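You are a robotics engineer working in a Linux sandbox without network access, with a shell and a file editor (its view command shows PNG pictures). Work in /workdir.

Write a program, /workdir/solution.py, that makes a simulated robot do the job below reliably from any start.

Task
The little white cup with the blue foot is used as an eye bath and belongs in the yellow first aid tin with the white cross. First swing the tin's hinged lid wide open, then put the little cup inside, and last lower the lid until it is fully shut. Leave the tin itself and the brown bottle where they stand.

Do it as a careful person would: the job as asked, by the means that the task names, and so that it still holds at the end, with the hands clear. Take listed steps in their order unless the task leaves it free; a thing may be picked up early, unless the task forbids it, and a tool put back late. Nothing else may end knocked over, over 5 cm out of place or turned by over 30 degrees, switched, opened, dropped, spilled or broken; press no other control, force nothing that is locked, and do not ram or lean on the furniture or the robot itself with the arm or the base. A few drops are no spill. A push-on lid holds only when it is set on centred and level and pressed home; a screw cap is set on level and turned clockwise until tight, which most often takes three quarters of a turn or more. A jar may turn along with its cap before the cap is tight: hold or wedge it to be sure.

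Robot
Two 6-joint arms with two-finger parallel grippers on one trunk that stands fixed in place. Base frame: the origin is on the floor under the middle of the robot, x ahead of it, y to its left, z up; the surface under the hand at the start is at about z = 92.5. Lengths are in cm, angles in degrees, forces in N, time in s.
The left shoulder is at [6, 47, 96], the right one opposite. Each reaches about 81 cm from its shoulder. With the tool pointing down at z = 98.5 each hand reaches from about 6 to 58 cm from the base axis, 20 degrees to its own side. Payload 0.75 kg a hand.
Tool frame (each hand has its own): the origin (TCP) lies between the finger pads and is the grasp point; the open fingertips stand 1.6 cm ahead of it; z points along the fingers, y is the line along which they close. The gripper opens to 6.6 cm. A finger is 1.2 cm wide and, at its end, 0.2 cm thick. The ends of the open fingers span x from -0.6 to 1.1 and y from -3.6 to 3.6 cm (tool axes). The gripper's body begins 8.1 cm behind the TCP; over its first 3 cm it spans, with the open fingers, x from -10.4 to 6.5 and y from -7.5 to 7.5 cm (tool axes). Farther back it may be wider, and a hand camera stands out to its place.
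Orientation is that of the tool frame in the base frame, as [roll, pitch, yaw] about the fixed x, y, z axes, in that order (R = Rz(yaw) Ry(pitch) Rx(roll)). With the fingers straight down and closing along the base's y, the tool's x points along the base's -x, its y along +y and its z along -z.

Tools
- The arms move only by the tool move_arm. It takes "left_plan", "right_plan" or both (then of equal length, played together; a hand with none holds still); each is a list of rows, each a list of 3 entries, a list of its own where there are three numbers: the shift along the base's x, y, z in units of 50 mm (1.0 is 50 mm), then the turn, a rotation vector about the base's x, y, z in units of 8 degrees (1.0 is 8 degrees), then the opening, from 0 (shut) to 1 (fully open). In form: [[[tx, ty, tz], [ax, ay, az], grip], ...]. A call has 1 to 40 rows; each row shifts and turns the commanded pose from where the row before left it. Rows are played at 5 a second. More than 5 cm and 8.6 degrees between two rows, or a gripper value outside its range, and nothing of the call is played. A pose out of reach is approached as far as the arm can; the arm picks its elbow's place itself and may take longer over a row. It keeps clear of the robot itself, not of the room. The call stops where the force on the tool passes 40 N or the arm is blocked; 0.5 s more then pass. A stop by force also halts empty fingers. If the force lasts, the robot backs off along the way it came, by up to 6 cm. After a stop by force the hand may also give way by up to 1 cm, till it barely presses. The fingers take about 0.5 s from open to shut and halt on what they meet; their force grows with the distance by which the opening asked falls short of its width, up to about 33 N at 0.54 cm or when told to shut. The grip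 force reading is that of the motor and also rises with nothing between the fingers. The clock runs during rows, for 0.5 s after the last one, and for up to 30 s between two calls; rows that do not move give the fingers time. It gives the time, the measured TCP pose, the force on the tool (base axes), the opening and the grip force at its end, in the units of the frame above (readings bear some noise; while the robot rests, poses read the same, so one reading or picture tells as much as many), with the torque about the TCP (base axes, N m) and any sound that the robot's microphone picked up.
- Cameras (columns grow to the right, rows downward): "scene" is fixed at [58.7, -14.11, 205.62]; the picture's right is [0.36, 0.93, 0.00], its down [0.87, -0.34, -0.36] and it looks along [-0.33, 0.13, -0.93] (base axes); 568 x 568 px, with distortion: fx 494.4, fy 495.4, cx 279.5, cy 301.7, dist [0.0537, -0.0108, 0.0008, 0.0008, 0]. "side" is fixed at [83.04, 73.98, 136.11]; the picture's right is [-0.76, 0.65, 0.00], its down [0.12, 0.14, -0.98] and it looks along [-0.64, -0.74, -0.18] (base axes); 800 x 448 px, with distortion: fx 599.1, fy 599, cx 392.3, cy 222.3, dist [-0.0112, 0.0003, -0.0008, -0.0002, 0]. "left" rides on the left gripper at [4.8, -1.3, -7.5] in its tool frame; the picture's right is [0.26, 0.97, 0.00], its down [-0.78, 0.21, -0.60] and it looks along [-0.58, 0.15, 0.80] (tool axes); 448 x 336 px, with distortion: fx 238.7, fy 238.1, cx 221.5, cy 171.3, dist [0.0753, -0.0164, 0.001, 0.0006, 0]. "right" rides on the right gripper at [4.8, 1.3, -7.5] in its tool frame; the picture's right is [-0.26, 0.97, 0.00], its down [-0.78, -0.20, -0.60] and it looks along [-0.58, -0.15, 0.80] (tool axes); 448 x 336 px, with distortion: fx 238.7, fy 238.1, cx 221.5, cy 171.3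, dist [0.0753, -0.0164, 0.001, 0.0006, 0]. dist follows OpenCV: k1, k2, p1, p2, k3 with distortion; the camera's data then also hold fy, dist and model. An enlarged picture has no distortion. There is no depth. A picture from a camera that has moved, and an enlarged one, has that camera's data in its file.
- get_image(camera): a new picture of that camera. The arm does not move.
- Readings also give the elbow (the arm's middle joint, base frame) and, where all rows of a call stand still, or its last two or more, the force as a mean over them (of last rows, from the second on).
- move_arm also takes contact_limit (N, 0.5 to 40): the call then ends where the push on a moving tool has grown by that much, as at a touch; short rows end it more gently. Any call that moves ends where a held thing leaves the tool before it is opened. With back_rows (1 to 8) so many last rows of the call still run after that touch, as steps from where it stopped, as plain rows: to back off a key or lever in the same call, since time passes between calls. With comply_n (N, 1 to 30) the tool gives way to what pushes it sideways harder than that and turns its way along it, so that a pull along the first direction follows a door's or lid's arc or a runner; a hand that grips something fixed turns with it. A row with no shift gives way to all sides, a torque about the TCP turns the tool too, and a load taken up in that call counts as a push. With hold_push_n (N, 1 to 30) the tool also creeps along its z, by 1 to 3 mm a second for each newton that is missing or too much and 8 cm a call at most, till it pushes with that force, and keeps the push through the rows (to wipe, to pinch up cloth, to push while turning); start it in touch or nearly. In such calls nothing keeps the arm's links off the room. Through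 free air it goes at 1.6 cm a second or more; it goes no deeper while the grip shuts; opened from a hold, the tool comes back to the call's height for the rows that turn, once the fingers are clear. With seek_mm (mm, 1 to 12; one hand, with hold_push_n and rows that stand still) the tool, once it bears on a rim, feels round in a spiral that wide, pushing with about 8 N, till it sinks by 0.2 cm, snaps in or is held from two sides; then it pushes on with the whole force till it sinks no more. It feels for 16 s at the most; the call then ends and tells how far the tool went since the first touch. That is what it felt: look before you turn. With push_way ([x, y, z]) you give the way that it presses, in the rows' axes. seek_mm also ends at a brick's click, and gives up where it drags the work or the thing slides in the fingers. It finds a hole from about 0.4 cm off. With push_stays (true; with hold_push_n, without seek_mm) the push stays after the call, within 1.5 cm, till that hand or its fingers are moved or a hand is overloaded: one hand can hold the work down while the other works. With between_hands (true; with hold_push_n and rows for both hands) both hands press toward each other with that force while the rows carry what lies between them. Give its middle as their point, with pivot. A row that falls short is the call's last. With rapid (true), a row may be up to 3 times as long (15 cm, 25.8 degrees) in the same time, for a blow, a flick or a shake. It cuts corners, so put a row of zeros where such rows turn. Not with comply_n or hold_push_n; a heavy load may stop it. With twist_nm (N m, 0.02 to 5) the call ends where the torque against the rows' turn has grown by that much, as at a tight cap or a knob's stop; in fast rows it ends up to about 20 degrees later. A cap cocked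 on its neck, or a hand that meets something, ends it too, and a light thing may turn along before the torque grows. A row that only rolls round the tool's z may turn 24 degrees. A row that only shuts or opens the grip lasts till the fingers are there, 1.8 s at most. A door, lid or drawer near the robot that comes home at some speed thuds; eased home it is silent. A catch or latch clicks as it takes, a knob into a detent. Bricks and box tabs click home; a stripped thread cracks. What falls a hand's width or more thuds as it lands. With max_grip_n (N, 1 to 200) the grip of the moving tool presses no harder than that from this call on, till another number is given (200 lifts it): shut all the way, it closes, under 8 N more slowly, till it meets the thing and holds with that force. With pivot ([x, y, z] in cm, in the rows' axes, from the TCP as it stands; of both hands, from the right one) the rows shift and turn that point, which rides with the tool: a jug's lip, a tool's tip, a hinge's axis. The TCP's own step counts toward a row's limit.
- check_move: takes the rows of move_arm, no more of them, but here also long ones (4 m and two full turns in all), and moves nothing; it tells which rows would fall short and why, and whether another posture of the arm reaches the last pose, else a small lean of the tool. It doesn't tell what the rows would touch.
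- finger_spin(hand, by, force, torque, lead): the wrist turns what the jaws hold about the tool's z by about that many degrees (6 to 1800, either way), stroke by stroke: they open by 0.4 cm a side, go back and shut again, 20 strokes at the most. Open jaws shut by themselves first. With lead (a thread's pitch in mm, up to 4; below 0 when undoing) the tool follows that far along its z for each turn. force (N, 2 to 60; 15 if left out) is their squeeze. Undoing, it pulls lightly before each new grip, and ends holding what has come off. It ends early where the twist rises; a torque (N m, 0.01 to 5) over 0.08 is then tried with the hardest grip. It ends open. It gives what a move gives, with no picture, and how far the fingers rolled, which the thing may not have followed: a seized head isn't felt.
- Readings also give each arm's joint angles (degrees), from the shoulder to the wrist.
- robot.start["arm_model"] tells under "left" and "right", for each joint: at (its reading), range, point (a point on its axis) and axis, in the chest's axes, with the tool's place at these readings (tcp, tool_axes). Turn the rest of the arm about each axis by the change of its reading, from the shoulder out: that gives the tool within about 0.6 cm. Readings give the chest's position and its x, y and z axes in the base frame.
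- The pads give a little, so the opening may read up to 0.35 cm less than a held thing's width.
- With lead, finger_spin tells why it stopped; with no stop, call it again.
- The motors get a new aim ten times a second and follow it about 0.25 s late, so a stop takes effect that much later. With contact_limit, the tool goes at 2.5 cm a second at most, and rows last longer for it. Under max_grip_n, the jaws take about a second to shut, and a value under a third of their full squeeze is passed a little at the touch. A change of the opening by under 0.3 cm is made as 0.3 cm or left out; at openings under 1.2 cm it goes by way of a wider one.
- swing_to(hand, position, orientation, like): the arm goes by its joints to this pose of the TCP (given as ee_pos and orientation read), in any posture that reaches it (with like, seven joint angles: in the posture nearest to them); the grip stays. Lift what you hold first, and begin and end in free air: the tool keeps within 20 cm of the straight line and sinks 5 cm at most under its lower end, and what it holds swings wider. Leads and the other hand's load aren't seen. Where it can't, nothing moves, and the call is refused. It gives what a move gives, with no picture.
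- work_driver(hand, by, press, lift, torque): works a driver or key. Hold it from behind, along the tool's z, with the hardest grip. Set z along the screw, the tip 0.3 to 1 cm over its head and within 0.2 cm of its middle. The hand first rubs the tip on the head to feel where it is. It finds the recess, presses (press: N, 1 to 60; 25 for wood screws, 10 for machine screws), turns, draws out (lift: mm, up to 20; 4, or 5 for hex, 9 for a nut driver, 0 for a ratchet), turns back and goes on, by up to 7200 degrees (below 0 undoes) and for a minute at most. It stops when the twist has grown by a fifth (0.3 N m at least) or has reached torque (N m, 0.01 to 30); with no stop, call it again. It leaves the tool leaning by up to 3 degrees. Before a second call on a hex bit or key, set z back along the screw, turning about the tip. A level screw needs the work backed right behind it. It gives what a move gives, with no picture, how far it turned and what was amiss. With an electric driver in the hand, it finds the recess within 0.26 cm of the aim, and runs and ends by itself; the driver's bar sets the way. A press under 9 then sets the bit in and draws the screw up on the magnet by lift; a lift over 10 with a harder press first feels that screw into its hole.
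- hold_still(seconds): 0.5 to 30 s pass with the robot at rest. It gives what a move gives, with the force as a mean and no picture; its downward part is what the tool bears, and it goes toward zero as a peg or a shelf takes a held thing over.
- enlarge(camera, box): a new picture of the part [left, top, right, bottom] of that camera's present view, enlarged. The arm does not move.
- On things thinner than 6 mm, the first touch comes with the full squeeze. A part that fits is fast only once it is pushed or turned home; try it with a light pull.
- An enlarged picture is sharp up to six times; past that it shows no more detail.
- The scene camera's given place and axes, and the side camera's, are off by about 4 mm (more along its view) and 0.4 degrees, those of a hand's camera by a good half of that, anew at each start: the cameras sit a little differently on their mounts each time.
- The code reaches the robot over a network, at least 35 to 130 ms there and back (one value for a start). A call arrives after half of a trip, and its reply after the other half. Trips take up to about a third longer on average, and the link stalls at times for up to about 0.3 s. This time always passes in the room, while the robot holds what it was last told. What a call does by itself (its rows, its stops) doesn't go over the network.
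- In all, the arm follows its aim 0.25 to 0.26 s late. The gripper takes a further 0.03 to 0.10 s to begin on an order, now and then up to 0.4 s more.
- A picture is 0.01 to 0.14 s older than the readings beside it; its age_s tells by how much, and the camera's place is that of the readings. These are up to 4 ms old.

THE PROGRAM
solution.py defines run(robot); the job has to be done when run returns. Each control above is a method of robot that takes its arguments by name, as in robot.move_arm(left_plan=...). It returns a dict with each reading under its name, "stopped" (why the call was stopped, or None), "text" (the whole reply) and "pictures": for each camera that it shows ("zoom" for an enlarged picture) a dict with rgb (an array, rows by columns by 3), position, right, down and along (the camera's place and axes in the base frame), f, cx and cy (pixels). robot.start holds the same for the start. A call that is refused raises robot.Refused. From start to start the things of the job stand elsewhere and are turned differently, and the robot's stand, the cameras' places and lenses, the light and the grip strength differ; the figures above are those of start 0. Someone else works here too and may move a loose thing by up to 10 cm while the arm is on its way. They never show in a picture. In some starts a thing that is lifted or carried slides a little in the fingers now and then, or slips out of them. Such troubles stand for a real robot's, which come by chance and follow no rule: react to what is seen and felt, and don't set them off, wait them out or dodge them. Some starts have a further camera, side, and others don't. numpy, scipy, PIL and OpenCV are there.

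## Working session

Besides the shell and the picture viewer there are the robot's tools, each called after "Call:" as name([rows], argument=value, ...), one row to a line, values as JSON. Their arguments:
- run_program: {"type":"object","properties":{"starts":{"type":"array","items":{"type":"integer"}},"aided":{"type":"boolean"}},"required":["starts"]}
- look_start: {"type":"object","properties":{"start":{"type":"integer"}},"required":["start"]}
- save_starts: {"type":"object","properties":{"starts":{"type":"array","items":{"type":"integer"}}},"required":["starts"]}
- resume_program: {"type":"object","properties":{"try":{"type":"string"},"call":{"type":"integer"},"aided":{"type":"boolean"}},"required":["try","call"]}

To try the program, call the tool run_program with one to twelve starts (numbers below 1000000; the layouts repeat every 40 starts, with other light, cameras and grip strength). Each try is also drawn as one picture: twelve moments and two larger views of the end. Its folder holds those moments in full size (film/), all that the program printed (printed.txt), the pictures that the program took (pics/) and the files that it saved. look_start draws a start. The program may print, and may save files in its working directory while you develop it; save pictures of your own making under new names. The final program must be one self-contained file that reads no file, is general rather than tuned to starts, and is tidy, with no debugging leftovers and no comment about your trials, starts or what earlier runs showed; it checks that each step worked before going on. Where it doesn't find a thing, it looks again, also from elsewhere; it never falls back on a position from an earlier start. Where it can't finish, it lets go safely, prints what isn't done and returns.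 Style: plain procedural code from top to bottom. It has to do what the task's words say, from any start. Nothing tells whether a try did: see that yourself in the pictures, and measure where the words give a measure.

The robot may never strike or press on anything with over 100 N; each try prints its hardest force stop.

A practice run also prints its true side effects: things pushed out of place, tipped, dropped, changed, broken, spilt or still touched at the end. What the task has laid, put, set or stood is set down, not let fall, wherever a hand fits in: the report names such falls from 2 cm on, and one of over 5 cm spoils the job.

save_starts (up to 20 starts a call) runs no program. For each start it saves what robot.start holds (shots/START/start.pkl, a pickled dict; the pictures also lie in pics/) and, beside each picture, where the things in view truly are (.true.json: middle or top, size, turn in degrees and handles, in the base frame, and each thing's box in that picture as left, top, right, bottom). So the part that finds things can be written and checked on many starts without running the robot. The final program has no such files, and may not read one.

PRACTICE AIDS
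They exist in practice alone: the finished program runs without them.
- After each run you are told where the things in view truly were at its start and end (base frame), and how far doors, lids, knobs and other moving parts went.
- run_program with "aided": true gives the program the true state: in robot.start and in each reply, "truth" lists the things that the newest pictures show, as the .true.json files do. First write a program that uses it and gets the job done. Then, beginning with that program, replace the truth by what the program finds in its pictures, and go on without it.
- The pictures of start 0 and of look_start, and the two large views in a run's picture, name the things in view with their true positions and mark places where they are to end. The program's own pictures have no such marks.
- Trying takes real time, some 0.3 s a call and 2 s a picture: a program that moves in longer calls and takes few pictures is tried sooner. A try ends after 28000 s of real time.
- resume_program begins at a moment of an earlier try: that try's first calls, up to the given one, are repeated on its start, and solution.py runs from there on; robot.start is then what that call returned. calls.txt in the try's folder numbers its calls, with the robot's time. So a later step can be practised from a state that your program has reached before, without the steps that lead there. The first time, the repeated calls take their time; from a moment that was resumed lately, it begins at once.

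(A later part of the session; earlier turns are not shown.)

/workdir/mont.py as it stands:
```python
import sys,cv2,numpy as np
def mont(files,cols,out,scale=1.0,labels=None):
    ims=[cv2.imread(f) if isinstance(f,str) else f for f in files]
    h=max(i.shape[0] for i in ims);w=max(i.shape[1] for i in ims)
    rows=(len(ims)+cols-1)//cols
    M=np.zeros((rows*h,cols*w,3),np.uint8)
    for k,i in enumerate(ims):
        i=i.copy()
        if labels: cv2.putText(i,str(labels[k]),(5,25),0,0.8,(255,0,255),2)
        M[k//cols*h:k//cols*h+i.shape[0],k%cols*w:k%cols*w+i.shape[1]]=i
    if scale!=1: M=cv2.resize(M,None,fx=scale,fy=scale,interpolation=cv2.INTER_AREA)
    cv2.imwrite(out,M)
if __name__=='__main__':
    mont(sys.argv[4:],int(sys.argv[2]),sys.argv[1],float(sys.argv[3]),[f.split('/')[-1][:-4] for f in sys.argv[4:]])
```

```bash
cd /workdir; ls; wc parts/*; cat parts/a_head.py
```

```text
cal_f.py
cal_t.py
calib.py
dev.py
g.py
lib0.py
mont.py
parts
pics
runs
shots
solution.py
start0
summ.py
t_find.py
v
worlds.pkl
  149   788  5628 parts/a_head.py
   69   480  3813 parts/b_arm.py
  135   940  7227 parts/c_see.py
  211  1361 10653 parts/d_find.py
  564  3569 27321 total
"""Open the first aid tin, stand the little cup in it and shut the lid again.

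Lengths are in cm and angles in degrees. The tin's frame has its origin under the middle of the tin,
x toward the side with the cross, y along the hinge and z up.
"""
import itertools

import cv2
import numpy as np
from scipy.spatial.transform import Rotation

HANDS = ("left", "right")
UP = np.array([0.0, 0.0, 1.0])

# The counter; appliances stand along its back
COUNTER = 92.5
BACK_OF_COUNTER = 60.0
APPLIANCE_TOP = COUNTER + 19.0
MAP_CORNER, MAP_SIZE = np.array([10.0, -75.0]), (90, 150)

# The arms
SHOULDER = {"left": np.array([6.0, 47.0, 96.0]), "right": np.array([6.0, -47.0, 96.0])}
UPPER_ARM = np.array([5.955, 0.0, 30.0])
FOREARM = 30.0
WRIST_TO_TCP = 19.97
LONGEST_REACH = 60.0
JOINT_LOW = np.array([-150.0, -70.0, 15.0, -165.0, 16.0, -168.0])
JOINT_HIGH = np.array([150.0, 67.0, 165.0, 165.0, 120.0, 168.0])
LEVEL_TOOL = np.array([[0.0, 0.0, 1.0], [0.0, 1.0, 0.0], [-1.0, 0.0, 0.0]])

# The gripper. A finger's cross sections: z, least and greatest x, inner and outer y beyond the gap.
FULL_GAP = 6.6
FINGER = np.array([[1.6, -0.14, 0.86, 0.0, 0.17],
                   [-2.3, -1.67, 1.62, 0.44, 2.02],
                   [-4.5, -2.7, 2.5, 0.5, 2.6],
                   [-7.2, -2.0, 2.0, 0.5, 2.6]])

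# The tin, as boxes in its frame, and the bandage rolls that stand in it
BODY = np.array([[-5.5, -12.0, 0.0], [5.5, 12.0, 14.0]])
LID = np.array([[-5.45, -12.2, 14.1], [6.1, 12.2, 16.5]])
HINGE = np.array([-5.5, 0.0, 14.1])
CROSS_HEIGHT, CROSS_ARM, CROSS_BAR = 7.9, 4.6, 1.65
ROLL_TOPS = np.array([[0.0, -7.0, 7.4], [0.0, 0.0, 7.4], [0.0, 7.0, 7.4]])
ROLL_RADIUS = 2.2

# The cup (bowl, stem, foot) and the bottle (body, cap), as radius and height
CUP = [[(2.4, 5.2), (2.17, 3.2), (0.9, 2.1)], [(0.9, 2.1), (0.7, 1.0)], [(0.7, 1.0), (2.0, 0.0)]]
CUP_RADIUS, CUP_HEIGHT, BOWL_HEIGHT = 2.4, 5.2, 4.0
LYING = 85.6
BOTTLE = [[(3.0, 0.0), (3.0, 11.5), (1.3, 14.8)], [(1.45, 14.8), (1.45, 17.0)]]


class Unfinished(Exception):
    """A step could not be done."""


# ---------------------------------------------------------------- geometry

def turn(axis, angle):
    """Rotation matrices about the x, y or z axis, for one angle or an array of them."""
    angle = np.radians(np.asarray(angle, float))
    k = "xyz".index(axis)
    i, j = (k + 1) % 3, (k + 2) % 3
    matrix = np.zeros(angle.shape + (3, 3))
    matrix[..., k, k] = 1.0
    matrix[..., i, i] = matrix[..., j, j] = np.cos(angle)
    matrix[..., j, i] = np.sin(angle)
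    matrix[..., i, j] = -np.sin(angle)
    return matrix


def turn_by(vector):
    return Rotation.from_rotvec(vector, degrees=True).as_matrix()


def turn_between(first, second):
    return Rotation.from_matrix(second @ first.T).as_rotvec(degrees=True)


def aim(heading, pitch, roll):
    """Tool axes for fingers that point along a heading, pitched down and rolled."""
    return turn("z", heading) @ turn("y", pitch) @ turn("x", roll) @ LEVEL_TOOL


def length(vectors):
    return np.sqrt(np.sum(np.square(vectors), axis=-1))


def grid(*axes):
    return np.array(list(itertools.product(*axes)), float)


def box_distance(points, box):
    """Distance from a box, below zero inside it."""
    beyond = np.maximum(box[0] - points, points - box[1])
    return length(np.maximum(beyond, 0.0)) + np.minimum(beyond.max(axis=-1), 0.0)


def from_tin(tin, points):
    """Base coordinates of points in the frame of a tin that stands at (x, y, yaw)."""
    return np.asarray(points, float) @ turn("z", tin[2]).T + [tin[0], tin[1], COUNTER]


def into_tin(tin, points):
    return (points - np.array([tin[0], tin[1], COUNTER])) @ turn("z", tin[2])


def swung(points, angle):
    """Points of the shut lid (tin frame) when the lid stands open by the angle."""
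    return (np.asarray(points, float) - HINGE) @ turn("y", -angle).T + HINGE


def rounded_box(box, corner, edge):
    """Vertices of a box with rounded upright corners and rounded top and bottom edges."""
    points = []
    for sx, sy, sz in itertools.product((0, 1), repeat=3):
        sign = np.array([sx, sy, sz]) * 2 - 1
        centre = box[[sx, sy, sz], [0, 1, 2]] - sign * [corner, corner, edge]
        for around, rise in np.radians(grid((0, 30, 60, 90), (0, 45, 90))):
            radius = corner - edge * (1 - np.cos(rise))
            points.append(centre + sign * [radius * np.cos(around), radius * np.sin(around), edge * np.sin(rise)])
    return np.array(points)


def turned_shape(profile):
    """Vertices of the solid that a list of (radius, height) sweeps about the z axis."""
    around = np.radians(np.arange(0, 360, 15))
    return np.vstack([np.c_[r * np.cos(around), r * np.sin(around), np.full(len(around), z)] for r, z in profile])


def between(start, end, count):
    return start + np.linspace(0, 1, count)[:, None] * (end - start)


def finger_shape(side, gap, depths):
    """Corners of a finger's cross sections at these depths (tool frame); side is 1 or -1."""
    sections = [[np.interp(-z, -FINGER[:, 0], column) for column in FINGER.T] for z in depths]
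    return np.array([[x, side * (gap / 2 + y), z] for z, x0, x1, y0, y1 in sections for x in (x0, x1) for y in (y0, y1)])


BODY_SHAPE = rounded_box(BODY, 1.0, 0.3)
LID_SHAPE = rounded_box(LID, 0.5, 0.5)
CROSS_SHAPE = [grid([BODY[1, 0]], (-a, a), (CROSS_HEIGHT - b, CROSS_HEIGHT + b))
               for a, b in ((CROSS_ARM, CROSS_BAR), (CROSS_BAR, CROSS_ARM))]
ROLL_SHAPE = [turned_shape([(ROLL_RADIUS, 0.0)]) + top for top in ROLL_TOPS]
CUP_SHAPE = [turned_shape(profile) for profile in CUP]
BOTTLE_SHAPE = [turned_shape(profile) for profile in BOTTLE]
```

```bash
cd /workdir; cat parts/b_arm.py parts/c_see.py
```

```text
# ---------------------------------------------------------------- the arm's shape and reach

def pose_of(reading, hand):
    roll, pitch, yaw = reading[hand + "_orientation"]
    return np.array(reading[hand + "_ee_pos"], float), turn("z", yaw) @ turn("y", pitch) @ turn("x", roll)


def apply(axes, vectors):
    return (axes @ np.asarray(vectors, float)[..., None])[..., 0]


def tool_pose(hand, joints):
    """The TCP's place and axes for joint angles (arrays of them are taken too)."""
    waist, shoulder, elbow, twist, bend, roll = np.moveaxis(joints, -1, 0)
    forearm = turn("z", waist) @ turn("y", shoulder + elbow - 90)
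    wrist = SHOULDER[hand] + turn("z", waist) @ turn("y", shoulder) @ UPPER_ARM + FOREARM * forearm[..., 0]
    axes = forearm @ turn("x", twist) @ turn("y", bend) @ turn("x", roll) @ LEVEL_TOOL
    return wrist + WRIST_TO_TCP * axes[..., 2], axes


def joints_for(hand, place, axes):
    """Joint angles for poses of the TCP, and the slack to the arm's limits (below zero: out of reach)."""
    wrist = place - WRIST_TO_TCP * axes[..., 2] - SHOULDER[hand]
    span, upper = length(wrist), length(UPPER_ARM)
    rise = np.degrees(np.arcsin(wrist[..., 2] / span))
    at_shoulder, at_wrist = (np.degrees(np.arccos(np.clip((a * a + span * span - b * b) / (2 * a * span), -1, 1)))
                             for a, b in ((upper, FOREARM), (FOREARM, upper)))
    waist = np.degrees(np.arctan2(wrist[..., 1], wrist[..., 0]))
    shoulder = 90 - rise - at_shoulder - np.degrees(np.arctan2(UPPER_ARM[0], UPPER_ARM[2]))
    rest = turn("y", rise - at_wrist) @ turn("z", -waist) @ axes @ LEVEL_TOOL.T
    joints = np.stack([waist, shoulder, at_wrist - rise - shoulder + 90,
                       np.degrees(np.arctan2(rest[..., 1, 0], -rest[..., 2, 0])),
                       np.degrees(np.arccos(np.clip(rest[..., 0, 0], -1, 1))),
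                       np.degrees(np.arctan2(rest[..., 0, 1], rest[..., 0, 2]))], axis=-1)
    margin = np.minimum(joints - JOINT_LOW, JOINT_HIGH - joints).min(axis=-1)
    return joints, np.minimum(LONGEST_REACH - span, margin / 4)


def hand_balls(hand):
    """Balls (x, y, z, radius in the tool frame) that cover the rail, both cameras and the wrist."""
    side = -1 if hand == "left" else 1
    return np.vstack([grid((-1.0, 1.0), np.linspace(-6.4, 6.4, 6), [-8.3], [1.3]),
                      grid((-2.6, 2.6), (-2.5, 0.0, 2.5), [-9.2], [1.0]),
                      grid([-9.3], (-1.1, 1.1), [-10.7], [1.8]), grid([-7.2], (-1.1, 1.1), [-11.8], [1.8]),
                      [[5.3, 1.3 * side, -7.7, 1.35], [3.3, 0.8 * side, -8.2, 0.6], [-5.0, 0.0, -12.2, 1.6],
                       [-1.0, 0.0, -11.3, 3.0], [0.0, 0.0, -15.0, 3.3], [0.0, 0.0, -19.5, 3.5]]])


def finger_balls(gap, depths=(1.6, 0.3, -1.0, -2.3, -3.4, -4.5, -6.5)):
    points = np.vstack([finger_shape(side, gap, depths) for side in (1, -1)])
    return np.c_[points, np.zeros(len(points))]


def placed(balls, place, axes):
    """Balls of the tool frame in the base frame, for poses of the TCP."""
    centres = place[..., None, :] + balls[:, :3] @ np.swapaxes(axes, -1, -2)
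    return np.concatenate([centres, np.broadcast_to(balls[:, 3:], centres.shape[:-1] + (1,))], axis=-1)


def arm_balls(hand, place, axes):
    """Balls that cover the forearm and the hand without its fingers."""
    joints, _ = joints_for(hand, place, axes)
    forearm = (turn("z", joints[..., 0]) @ turn("y", joints[..., 1] + joints[..., 2] - 90))[..., 0]
    back = np.array([[4.0], [8.0], [13.0], [19.0], [25.0], [30.0]])
    centres = (place - WRIST_TO_TCP * axes[..., 2])[..., None, :] - back * forearm[..., None, :]
    balls = np.concatenate([centres, np.full(centres.shape[:-1] + (1,), 3.3)], axis=-1)
    return np.concatenate([placed(hand_balls(hand), place, axes), balls], axis=-2)


# ---------------------------------------------------------------- pictures

def pixels(view, points):
    """Where points show in a view, and how far ahead of the camera they lie."""
    seen = (points - view["place"]) @ view["axes"].T
    return seen[..., :2] / np.maximum(seen[..., 2:], 0.05) * view["focal"] + view["centre"], seen[..., 2]


def rays(view, spots):
    flat = (np.asarray(spots, float) - view["centre"]) / view["focal"]
    return np.concatenate([flat, np.ones(flat.shape[:-1] + (1,))], axis=-1) @ view["axes"]


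def sample(image, spots, outside=0.0):
    """An image's values at an array of pixel positions."""
    flat = spots.reshape(-1, 2)
    padded = np.zeros((-(-len(flat) // 1024) * 1024 or 1024, 2), np.float32)
    padded[:len(flat)] = np.clip(flat, -9999, 9999)
    values = cv2.remap(image, padded.reshape(-1, 1024, 2), None, cv2.INTER_LINEAR, borderValue=outside)
    return values.ravel()[:len(flat)].reshape(spots.shape[:-1])


def hull(view, part):
    """Numbers of the vertices that outline a convex part in a view, and all its vertices' pixels."""
    spots, depth = pixels(view, part)
    ahead = np.flatnonzero(depth > 1.0)
    if len(ahead) < 3:
        return ahead[:0], spots
    return ahead[cv2.convexHull(spots[ahead].astype(np.float32), returnPoints=False).ravel()], spots


def silhouette(view, parts, grow=0):
    """Mask of what convex parts cover in a view, widened by some pixels."""
    mask = np.zeros(view["light"].shape, np.uint8)
    for part in parts:
        corners, spots = hull(view, part)
        if len(corners):
            cv2.fillConvexPoly(mask, np.round(spots[corners] * 8).astype(np.int32), 1, shift=3)
    if grow:
        mask = cv2.dilate(mask, cv2.getStructuringElement(cv2.MORPH_ELLIPSE, (2 * grow + 1, 2 * grow + 1)))
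    return mask.astype(np.float32)


def make_view(picture):
    """A picture freed of distortion, with its camera and the colour measures that tell things apart."""
    focal = np.array([picture["f"], picture.get("fy", picture["f"])])
    centre = np.array([picture["cx"], picture["cy"]])
    rgb = np.asarray(picture["rgb"], np.float32)
    shown = np.ones(rgb.shape[:2], np.float32)
    if picture.get("dist") is not None:
        lens = np.array([[focal[0], 0, centre[0]], [0, focal[1], centre[1]], [0, 0, 1]])
        rgb, shown = (cv2.undistort(image, lens, np.asarray(picture["dist"], float)) for image in (rgb, shown))
    red, green, blue = cv2.split(rgb)
    bleached = np.maximum(green - blue - 1.5 * (red - green), 0)
    return {"place": np.array(picture["position"], float), "focal": focal, "centre": centre,
            "axes": np.array([picture["right"], picture["down"], picture["along"]], float),
            "light": np.log(rgb.max(axis=2) + 12),
            "yellow": np.clip((green - blue + bleached) / (red + 12), 0.15, 0.75),
            "pale": np.minimum(blue / (red + 12), 0.9),
            "blue": (blue - red) / (blue + red + 24),
            "warm": (red - blue) / (red + 12),
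            "hidden": (shown < 0.99).astype(np.float32)}


def outline(view, parts):
    """Samples along the outline of a union of convex parts.

    Gives for each the numbers of the two vertices it lies between, its share of the way and its outward normal.
    """
    covered = silhouette(view, parts)
    found, first = [], 0
    for part in parts:
        corners, spots = hull(view, part)
        if len(corners) >= 3:
            start, end = corners, np.roll(corners, -1)
            edges = spots[end] - spots[start]
            way = np.r_[0, np.cumsum(length(edges))]
            at = np.arange(1.0, way[-1], 4.0)
            k = np.searchsorted(way, at) - 1
            share = (at - way[k]) / (way[k + 1] - way[k])
            normal = np.c_[edges[k, 1], -edges[k, 0]] / length(edges[k])[:, None]
            free = sample(covered, spots[start[k]] + share[:, None] * edges[k] + 3 * normal, 1.0) < 0.5
            found.append(np.c_[first + start[k], first + end[k], share, normal][free])
        first += len(part)
    found = np.vstack(found) if found else np.zeros((0, 5))
    return found[:, 0].astype(int), found[:, 1].astype(int), found[:, 2:3], found[:, 3:]


def edge_offsets(measure, hidden, spots, normals, span):
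    """How far along each normal the measure steps down, how sharply, and whether the spot can be seen."""
    steps = np.arange(-span - 3, span + 4)
    line = spots[:, None] + steps[:, None] * normals[:, None]
    values, covered = sample(measure, line), sample(hidden, line, 1.0) > 0.01
    n = 2 * span + 1
    drop = sum(w * (values[:, 3 - k:3 - k + n] - values[:, 3 + k:3 + k + n]) for k, w in ((1, 0.4), (2, 0.4), (3, 0.2)))
    drop[covered[:, :n] | covered[:, 6:]] = 0.0
    best = np.argmax(drop * np.exp(-0.5 * (steps[3:-3] / span) ** 2), axis=1).clip(1, n - 2)
    before, peak, after = (drop[np.arange(len(spots)), best + k] for k in (-1, 0, 1))
    between = np.clip(0.5 * (after - before) / np.maximum(2 * peak - before - after, 1e-3), -1, 1)
    return best - span + between, peak, ~(covered[:, span] | covered[:, span + 6])


def fit_outlines(view, model, guess, doubt, spans):
    """Fit a model's outlines to a view, with a guess of its numbers and the doubt in each.

    model(numbers) gives layers: (convex parts, a measure that is higher on them than around them, what hides them).
    The search narrows through the spans (pixels). Gives the numbers, the share of the visible outline that
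    lies on an edge, the count of those samples and the numbers' covariance.
    """
    guess, doubt = np.asarray(guess, float), np.asarray(doubt, float)
    numbers = guess.copy()
    for span in spans:
        layers = model(numbers)
        nudged = [model(numbers + 0.001 * step) for step in np.diag(doubt)]
        slopes, offsets, sharpness, visible = [], [], [], []
        for k, (parts, measure, hidden) in enumerate(layers):
            start, end, share, normals = outline(view, parts)
            corners = [pixels(view, np.vstack(other[k][0]))[0] for other in [layers] + nudged]
            spots, *moved = [c[start] * (1 - share) + c[end] * share for c in corners]
            slopes.append(np.stack([np.sum((m - spots) * normals, axis=1) / 0.001 for m in moved], axis=1))
            for values, found in zip((offsets, sharpness, visible), edge_offsets(measure, hidden, spots, normals, span)):
                values.append(found)
        slopes, offsets, sharpness, visible = (np.concatenate(v) for v in (slopes, offsets, sharpness, visible))
        trust = visible * np.clip((sharpness - 0.05) / 0.15, 0, 1)
        away, step = (numbers - guess) / doubt, np.zeros(len(guess))
        for scale in (1.0, 0.5, 0.25, 0.2):
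            noise = max(scale * span, 0.8)
            weight = trust / (1 + ((offsets - slopes @ step) / noise) ** 2) ** 2 / (6 * noise ** 2)
            knowledge = slopes.T @ (slopes * weight[:, None]) + np.eye(len(guess))
            step = np.linalg.solve(knowledge, slopes.T @ (weight * offsets) - away)
        numbers = numbers + step * doubt
    count = np.sum((trust > 0.3) & (np.abs(offsets - slopes @ step) < 1.5))
    return numbers, count / max(visible.sum(), 1), count, np.linalg.inv(knowledge) * np.outer(doubt, doubt)
```

```bash
cd /workdir; cat parts/d_find.py; cat t_find.py calib.py dev.py
```

```text
# ---------------------------------------------------------------- finding things

def hide_robot(view, reading, own=None):
    """Mark what the arms cover in a view; own names the hand that carries the camera."""
    for hand in HANDS:
        place, axes = pose_of(reading, hand)
        gap = reading[hand + "_gripper_width"]
        fingers = [finger_shape(side, gap, depths) @ axes.T + place
                   for side in (1, -1) for depths in ((1.6, -2.3), (-2.3, -4.5, -7.2))]
        scale = view["focal"][0] / max(length(place - view["place"]), 1.0)
        mask = silhouette(view, fingers, 5 if hand == own else int(min(1.2 * scale, 30)) + 1)
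        if hand != own:
            balls = arm_balls(hand, place, axes)
            for spot, depth, radius in zip(*pixels(view, balls[:, :3]), balls[:, 3]):
                if depth > 10:
                    cv2.circle(mask, spot.astype(int).tolist(), int((radius + 1.2) * view["focal"][0] / depth), 1.0, -1)
        view["hidden"] = np.maximum(view["hidden"], mask)


def search_spans(view, point, reach):
    """Narrowing spans in pixels for a thing at a point that may be off by reach cm."""
    widest = np.clip(reach * view["focal"][0] / length(point - view["place"]), 6, 45)
    return [int(span) for span in np.geomspace(widest, 3, 6)] + [3]


def counter_spots(step):
    return grid(np.arange(20, 80, step), np.arange(-52, 48, step), [COUNTER])


def best_spots(spots, scores, least, count):
    """The best-scoring spots that lie apart from each other, with their scores."""
    chosen = []
    while len(chosen) < count and scores.max() > least:
        chosen.append((spots[scores.argmax()], scores.max()))
        scores = np.where(length(spots - chosen[-1][0]) < 5, -np.inf, scores)
    return chosen


def ring(radius, count):
    around = np.linspace(0, 2 * np.pi, count, endpoint=False)
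    return radius * np.c_[np.cos(around), np.sin(around)]


def shown_share(view, spots):
    return 1 - sample(view["hidden"], spots, 1.0).mean(axis=-1)


def shown_values(view, measure, spots):
    """A measure at pixel positions, with the mean of the visible ones in place of the hidden ones."""
    shown = sample(view["hidden"], spots, 1.0) < 0.01
    values = sample(view[measure], spots)
    mean = (values * shown).sum(axis=-1, keepdims=True) / np.maximum(shown.sum(axis=-1, keepdims=True), 1)
    return np.where(shown, values, mean)


def bottle_parts(bottle):
    return [part + [bottle[0], bottle[1], COUNTER] for part in BOTTLE_SHAPE]


def tin_parts(tin, lid):
    return [from_tin(tin, BODY_SHAPE), from_tin(tin, swung(LID_SHAPE, lid))]


def find_tin(view, lid):
    """The tin as (x, y, yaw) from the largest yellow patch; with a shut lid its front may be either long side."""
    mask = cv2.morphologyEx(((view["yellow"] > 0.55) & (view["hidden"] == 0)).astype(np.uint8),
                            cv2.MORPH_OPEN, np.ones((3, 3), np.uint8))
    _, _, stats, centres = cv2.connectedComponentsWithStats(mask)
    for k in 1 + np.argsort(-stats[1:, cv2.CC_STAT_AREA])[:3]:
        ray = rays(view, centres[k])
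        distance = (COUNTER + 12 - view["place"][2]) / min(ray[2], -1e-3)
        middle = view["place"] + distance * ray
        area = stats[k, cv2.CC_STAT_AREA] * (distance / view["focal"][0]) ** 2
        if not (15 < middle[0] < 85 and abs(middle[1]) < 55 and 60 < area < 1200):
            continue
        fits = [fit_outlines(view, lambda tin: [(tin_parts(tin, lid), view["yellow"], view["hidden"])],
                             [middle[0], middle[1], yaw], [5, 5, 25], search_spans(view, middle, 6))
                for yaw in range(0, 360 if lid > 5 else 180, 30)]
        tin, share, count, _ = max(fits, key=lambda fit: fit[2])
        if share > 0.45 and count > 20:
            return tin
    return None


def cross_side(view, tin, bottle):
    """1 if the view shows that the cross is on the tin's +x side, -1 if on the other, 0 if it doesn't tell."""
    camera = into_tin(tin, view["place"])
    side = np.sign(camera[0])
    face = grid([BODY[1, 0]], np.arange(-9.0, 9.1, 0.5), np.arange(1.5, 13.0, 0.5))
    lean = (abs(camera[0]) - face[:, 0]) / np.maximum(camera[2] - face[:, 2], 1.0)
    face = face[lean * (BODY[1, 2] - face[:, 2]) > LID[1, 0] - BODY[1, 0] + 0.1]
    if not len(face):
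        return 0
    across, along = np.abs(face[:, 1]), np.abs(face[:, 2] - CROSS_HEIGHT)
    inset = np.maximum(np.minimum(across, along) - CROSS_BAR, np.maximum(across, along) - CROSS_ARM)
    spots = pixels(view, from_tin(tin, face * [side, 1, 1]))[0]
    hidden = view["hidden"] if bottle is None else np.maximum(view["hidden"], silhouette(view, bottle_parts(bottle), 4))
    shown = sample(hidden, spots, 1.0) < 0.01
    on, off = shown & (inset < -0.5), shown & (inset > 1.0)
    if min(on.sum(), off.sum()) < 30 or np.linalg.eigvalsh(np.cov(spots[on].T))[0] < 2.0:
        return 0
    yellow, light = sample(view["yellow"], spots), sample(view["light"], spots)
    if np.mean(yellow[off] > 0.45) < 0.6:
        return 0
    if np.mean(yellow[on] > 0.45) > 0.9:
        return -int(side)
    white = (yellow[on] < 0.3) & (light[on] > np.median(light[off]) - 0.3)
    return int(side) if white.mean() > 0.5 else 0


def find_bottle(view):
    """The bottle's (x, y): a brown shape of its size that is darker than all around it."""
    spots = counter_spots(1.0)
    inner, outer = [], []
    for height in (2.0, 6.5, 11.0):
        centre, depth = pixels(view, spots + height * UP)
        scale = (view["focal"][0] / np.maximum(depth, 5.0))[:, None, None]
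        inner.append(centre[:, None] + scale * ring(1.8, 6))
        outer.append(centre[:, None] + scale * ring(4.3, 12))
    inner, outer = np.concatenate(inner, axis=1), np.concatenate(outer, axis=1)
    scores = np.percentile(shown_values(view, "light", outer), 35, axis=1) - shown_values(view, "light", inner).mean(axis=1)
    brown = np.median(shown_values(view, "warm", inner), axis=1) > 0.28
    wood = np.percentile(shown_values(view, "pale", outer), 30, axis=1) < 0.5
    scores[~(brown & wood) | (shown_share(view, inner) < 0.5)] = 0
    for spot, _ in best_spots(spots, scores, 0.4, 3):
        bottle, share, count, _ = fit_outlines(view, lambda xy: [(bottle_parts(xy), -0.4 * view["light"], view["hidden"])],
                                               spot[:2], [2, 2], search_spans(view, spot, 2))
        if share > 0.4 and count > 6:
            return bottle
    return None


def cup_frame(cup):
    """The foot's middle and the axes of a cup at (x, y, heading, lean); lean is 0 when it stands.

    x and y are those of the bowl's middle, and a lying cup's mouth points along the heading.
    """
    axes = turn("z", cup[2]) @ turn("y", cup[3])
    lowest = min((part @ axes[2]).min() for part in CUP_SHAPE)
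    return np.r_[cup[:2] - BOWL_HEIGHT * axes[:2, 2], COUNTER - lowest], axes


def bowl_middle(cup):
    foot, axes = cup_frame(cup)
    return foot + BOWL_HEIGHT * axes[:, 2]


def cup_parts(foot, axes):
    return [part @ axes.T + foot for part in CUP_SHAPE]


def cup_likeness(view, parts):
    """How well the colours in and around these parts suit a white bowl with a blue foot."""
    shown = view["hidden"] == 0
    bowl = (silhouette(view, parts[:1]) > 0) & shown
    whole = silhouette(view, parts) > 0
    around = (silhouette(view, parts, int(0.3 * np.sqrt(bowl.sum())) + 2) > 0) & shown
    if bowl.sum() < 20 or not np.any(around & ~whole):
        return 0.0
    pale = np.clip((view["pale"] - np.percentile(view["pale"][around & ~whole], 30)) / 0.3, 0, 1)
    blue = view["blue"] > 0.12
    overlap = pale[whole & shown].sum() / (np.sum(whole & shown) + pale[around & ~whole].sum())
    return overlap + (np.sum(blue & whole & shown & ~bowl) - 2 * np.sum(blue & around & (bowl | ~whole))) / bowl.sum()


def find_cup(view, near=None, within=100.0):
    """The cup on the counter as (x, y, heading, lean): a pale, bright disc of its size on the wood."""
    spots = counter_spots(0.6)
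    if near is not None:
        spots = spots[length(spots[:, :2] - near[:2]) < within]
    centre, depth = pixels(view, spots + 3.3 * UP)
    scale = (view["focal"][0] / np.maximum(depth, 5.0))[:, None, None]
    inner = centre[:, None] + scale * np.vstack([ring(0.7, 4), ring(1.6, 8)])
    rim, outer = (centre[:, None] + scale * ring(radius, 16) for radius in (2.0, 3.8))
    around = shown_values(view, "pale", outer)
    scores = shown_values(view, "pale", inner).mean(axis=1) - np.percentile(around, (50, 75), axis=1).mean(axis=0)
    bright = shown_values(view, "light", rim).max(axis=1) > np.median(shown_values(view, "light", outer), axis=1) - 0.45
    scores[~bright | (np.percentile(around, 25, axis=1) > 0.55) | (depth < 5)
           | (shown_share(view, inner) < 0.6) | (shown_share(view, outer) < 0.4)] = 0
    best = (0.55, None)
    for spot, _ in best_spots(spots, scores, 0.17, 3):
        for heading, lean in [(0, 0)] + [(heading, LYING) for heading in range(0, 360, 45)]:
            def model(n):
                return [(cup_parts(*cup_frame(np.r_[n, lean])), view["pale"], view["hidden"])]
            cup, share, _, _ = fit_outlines(view, model, [spot[0], spot[1], heading], [1.5, 1.5, 25],
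                                            search_spans(view, spot, 1.5)[::2])
            cup = np.r_[cup, lean]
            merit = cup_likeness(view, cup_parts(*cup_frame(cup))) + (0.0 if lean else 0.08)
            if share > 0.3 and merit > best[0]:
                best = (merit, cup)
    return best[1]


def bare_counter(view, things):
    """A map (1 cm cells from MAP_CORNER) of where the view shows bare wood, or the things that stand on it."""
    cells = grid(np.arange(MAP_SIZE[0]), np.arange(MAP_SIZE[1]), [0]) + np.r_[MAP_CORNER, COUNTER]
    spots = pixels(view, cells)[0]
    covered = sample(silhouette(view, things, 4), spots) > 0.5
    shown = sample(view["hidden"], spots, 1.0) < 0.01
    beside = shown & ~covered & (sample(silhouette(view, things, 16), spots) > 0.5)
    wood = shown.copy()
    for measure, leeway in (("pale", 0.13), ("yellow", 0.09)):
        values = sample(cv2.blur(view[measure], (3, 3)), spots)
        wood &= np.abs(values - np.median(values[beside])) < leeway
    # A wall shelf may hide the back of the counter from a camera that looks down from over there.
    wood &= (cells[:, 0] < BACK_OF_COUNTER) | (cells[:, 0] + view["place"][0] < 2 * BACK_OF_COUNTER + 10)
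    square = np.ones((3, 3), np.uint8)
    bare = cv2.morphologyEx((wood | covered).reshape(MAP_SIZE).astype(np.uint8), cv2.MORPH_CLOSE, square)
    return cv2.morphologyEx(bare, cv2.MORPH_OPEN, np.ones((9, 9), np.uint8))


from calib import *
import time,os
W={};L=[]
for s in map(int,sys.argv[1:]) if sys.argv[1:] else sorted(map(int,os.listdir('shots'))):
    d=pickle.load(open(f'shots/{s}/start.pkl','rb'));t=dev.truth(s);t0=time.time()
    v=make_view(d['pictures']['scene']);hide_robot(v,d)
    tin=find_tin(v,0);cup=find_cup(v);b=find_bottle(v)
    if tin is None: print(s,'NO TIN');continue
    w=make_view(d['pictures']['side']);hide_robot(w,d)
    tin2=find_tin(w,0);b2=find_bottle(w);cup2=find_cup(w)
    right=1 if abs((tin[2]-t['yaw']+180)%360-180)<90 else -1
    c1=cross_side(v,tin,b)*right;c2=cross_side(w,tin,b)*right
    f=lambda a,b:None if a is None else (a[:2]-np.array(b[:2])).round(1) if b is not None else a.round(1)
    print(s,'tin',f(tin,t['tin']),round((tin[2]-t['yaw']+90)%180-90,1),'cross',c1,c2,'cup',f(cup,t['cup']),None if cup is None else cup[3],'bot',f(b,t['bottle']),'| side',f(tin2,t['tin']),f(cup2,t['cup']),f(b2,t['bottle']),round(time.time()-t0,1))
    bare=bare_counter(v,tin_parts(tin,0)+(cup_parts(*cup_frame(cup)) if cup is not None else [])+(bottle_parts(b) if b is not None else []))
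    W[s]=dict(tin=np.r_[t['tin'][:2],t['yaw']],cup=np.r_[t['cup'][:2],0,0],bottle=b if b is not None else b2,bare=bare)
    L.append(cv2.cvtColor(cv2.resize(bare[::-1,::-1]*255,None,fx=1.3,fy=1.3),cv2.COLOR_GRAY2BGR))
pickle.dump(W,open('worlds.pkl','wb'));mont(L,10,'v/a.png',1,list(W))
import sys
import glob
for _f in sorted(glob.glob('/workdir/parts/*.py')): exec(compile(open(_f).read(),_f,'exec'))
np.set_printoptions(suppress=True,precision=2,linewidth=170)
import dev,pickle,glob
from mont import mont
def draw(pic,view,layers,s=2):
    rgb=pic['rgb']
    if 'dist' in pic:
        K=np.array([[pic['f'],0,pic['cx']],[0,pic['fy'],pic['cy']],[0,0,1]]);rgb=cv2.undistort(rgb,K,np.array(pic['dist']))
    im=cv2.resize(rgb[:,:,::-1],None,fx=s,fy=s,interpolation=cv2.INTER_CUBIC)
    for parts,m,h in layers:
        a,b,t,n=outline(view,parts);c=pixels(view,np.vstack(parts))[0];sp=c[a]*(1-t)+c[b]*t
        o,pk,vis=edge_offsets(m,h,sp,n,4)
        for p,oo,k,v in zip(sp,o,pk,vis):
            col=(128,128,128) if not v else (0,255,0) if abs(oo)<1.5 and k>.095 else (255,0,255)
            cv2.circle(im,tuple((((p+.5)*s-.5)*8).astype(int)),10,col,-1,cv2.LINE_AA,3)
    return im
import json,cv2,numpy as np,pickle
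def loadpic(png):
    p=json.load(open(png[:-4]+'.json'))
    for k in('position','right','down','along'):p[k]=np.array(p[k])
    p['rgb']=cv2.imread(png)[:,:,::-1].copy()
    return p
def project(p,X):
    d=np.asarray(X,float)-p['position']; z=d@p['along']
    x=d@p['right']/z;y=d@p['down']/z
    if 'dist' in p:
        k1,k2,p1,p2,k3=p['dist'];r=x*x+y*y;s=1+k1*r+k2*r*r
        x,y=x*s+2*p1*x*y+p2*(r+2*x*x),y*s+p1*(r+2*y*y)+2*p2*x*y
    return np.stack([p['cx']+p['f']*x,p['cy']+p.get('fy',p['f'])*y],-1)
def drawbox(im,p,o,R,lo,hi,col,s=1):
    C=np.array([[a,b,c] for a in(lo[0],hi[0]) for b in(lo[1],hi[1]) for c in(lo[2],hi[2])])
    U=(project(p,C@R.T+o)+0.5)*s-0.5
    for i in range(8):
        for b in(1,2,4):
            if not i&b: cv2.line(im,tuple((U[i]*16).astype(int)),tuple((U[i|b]*16).astype(int)),col,1,cv2.LINE_AA,4)
def Rz(a):
    a=np.radians(a);return np.array([[np.cos(a),-np.sin(a),0],[np.sin(a),np.cos(a),0],[0,0,1]])
def truth(s):
    t={x['name']:x for x in json.load(open(f'shots/{s}/pics/000_scene.true.json'))['things']}
    lid=t['first aid tin lid'];ax=lid['axis']
    h=np.array(lid['handles'][0])-lid['pivot']
    a=np.degrees(np.arctan2(h[1],h[0]));y=t['first aid tin']['yaw']-90
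    y=y+180*round((a-y)/180)
    return dict(tin=np.array(t['first aid tin']['centre'][:2]+[92.5]),yaw=(a+y)/2,cup=np.array(t['egg cup']['centre']),bottle=t.get('medicine bottle',{}).get('centre'),all=t)
```

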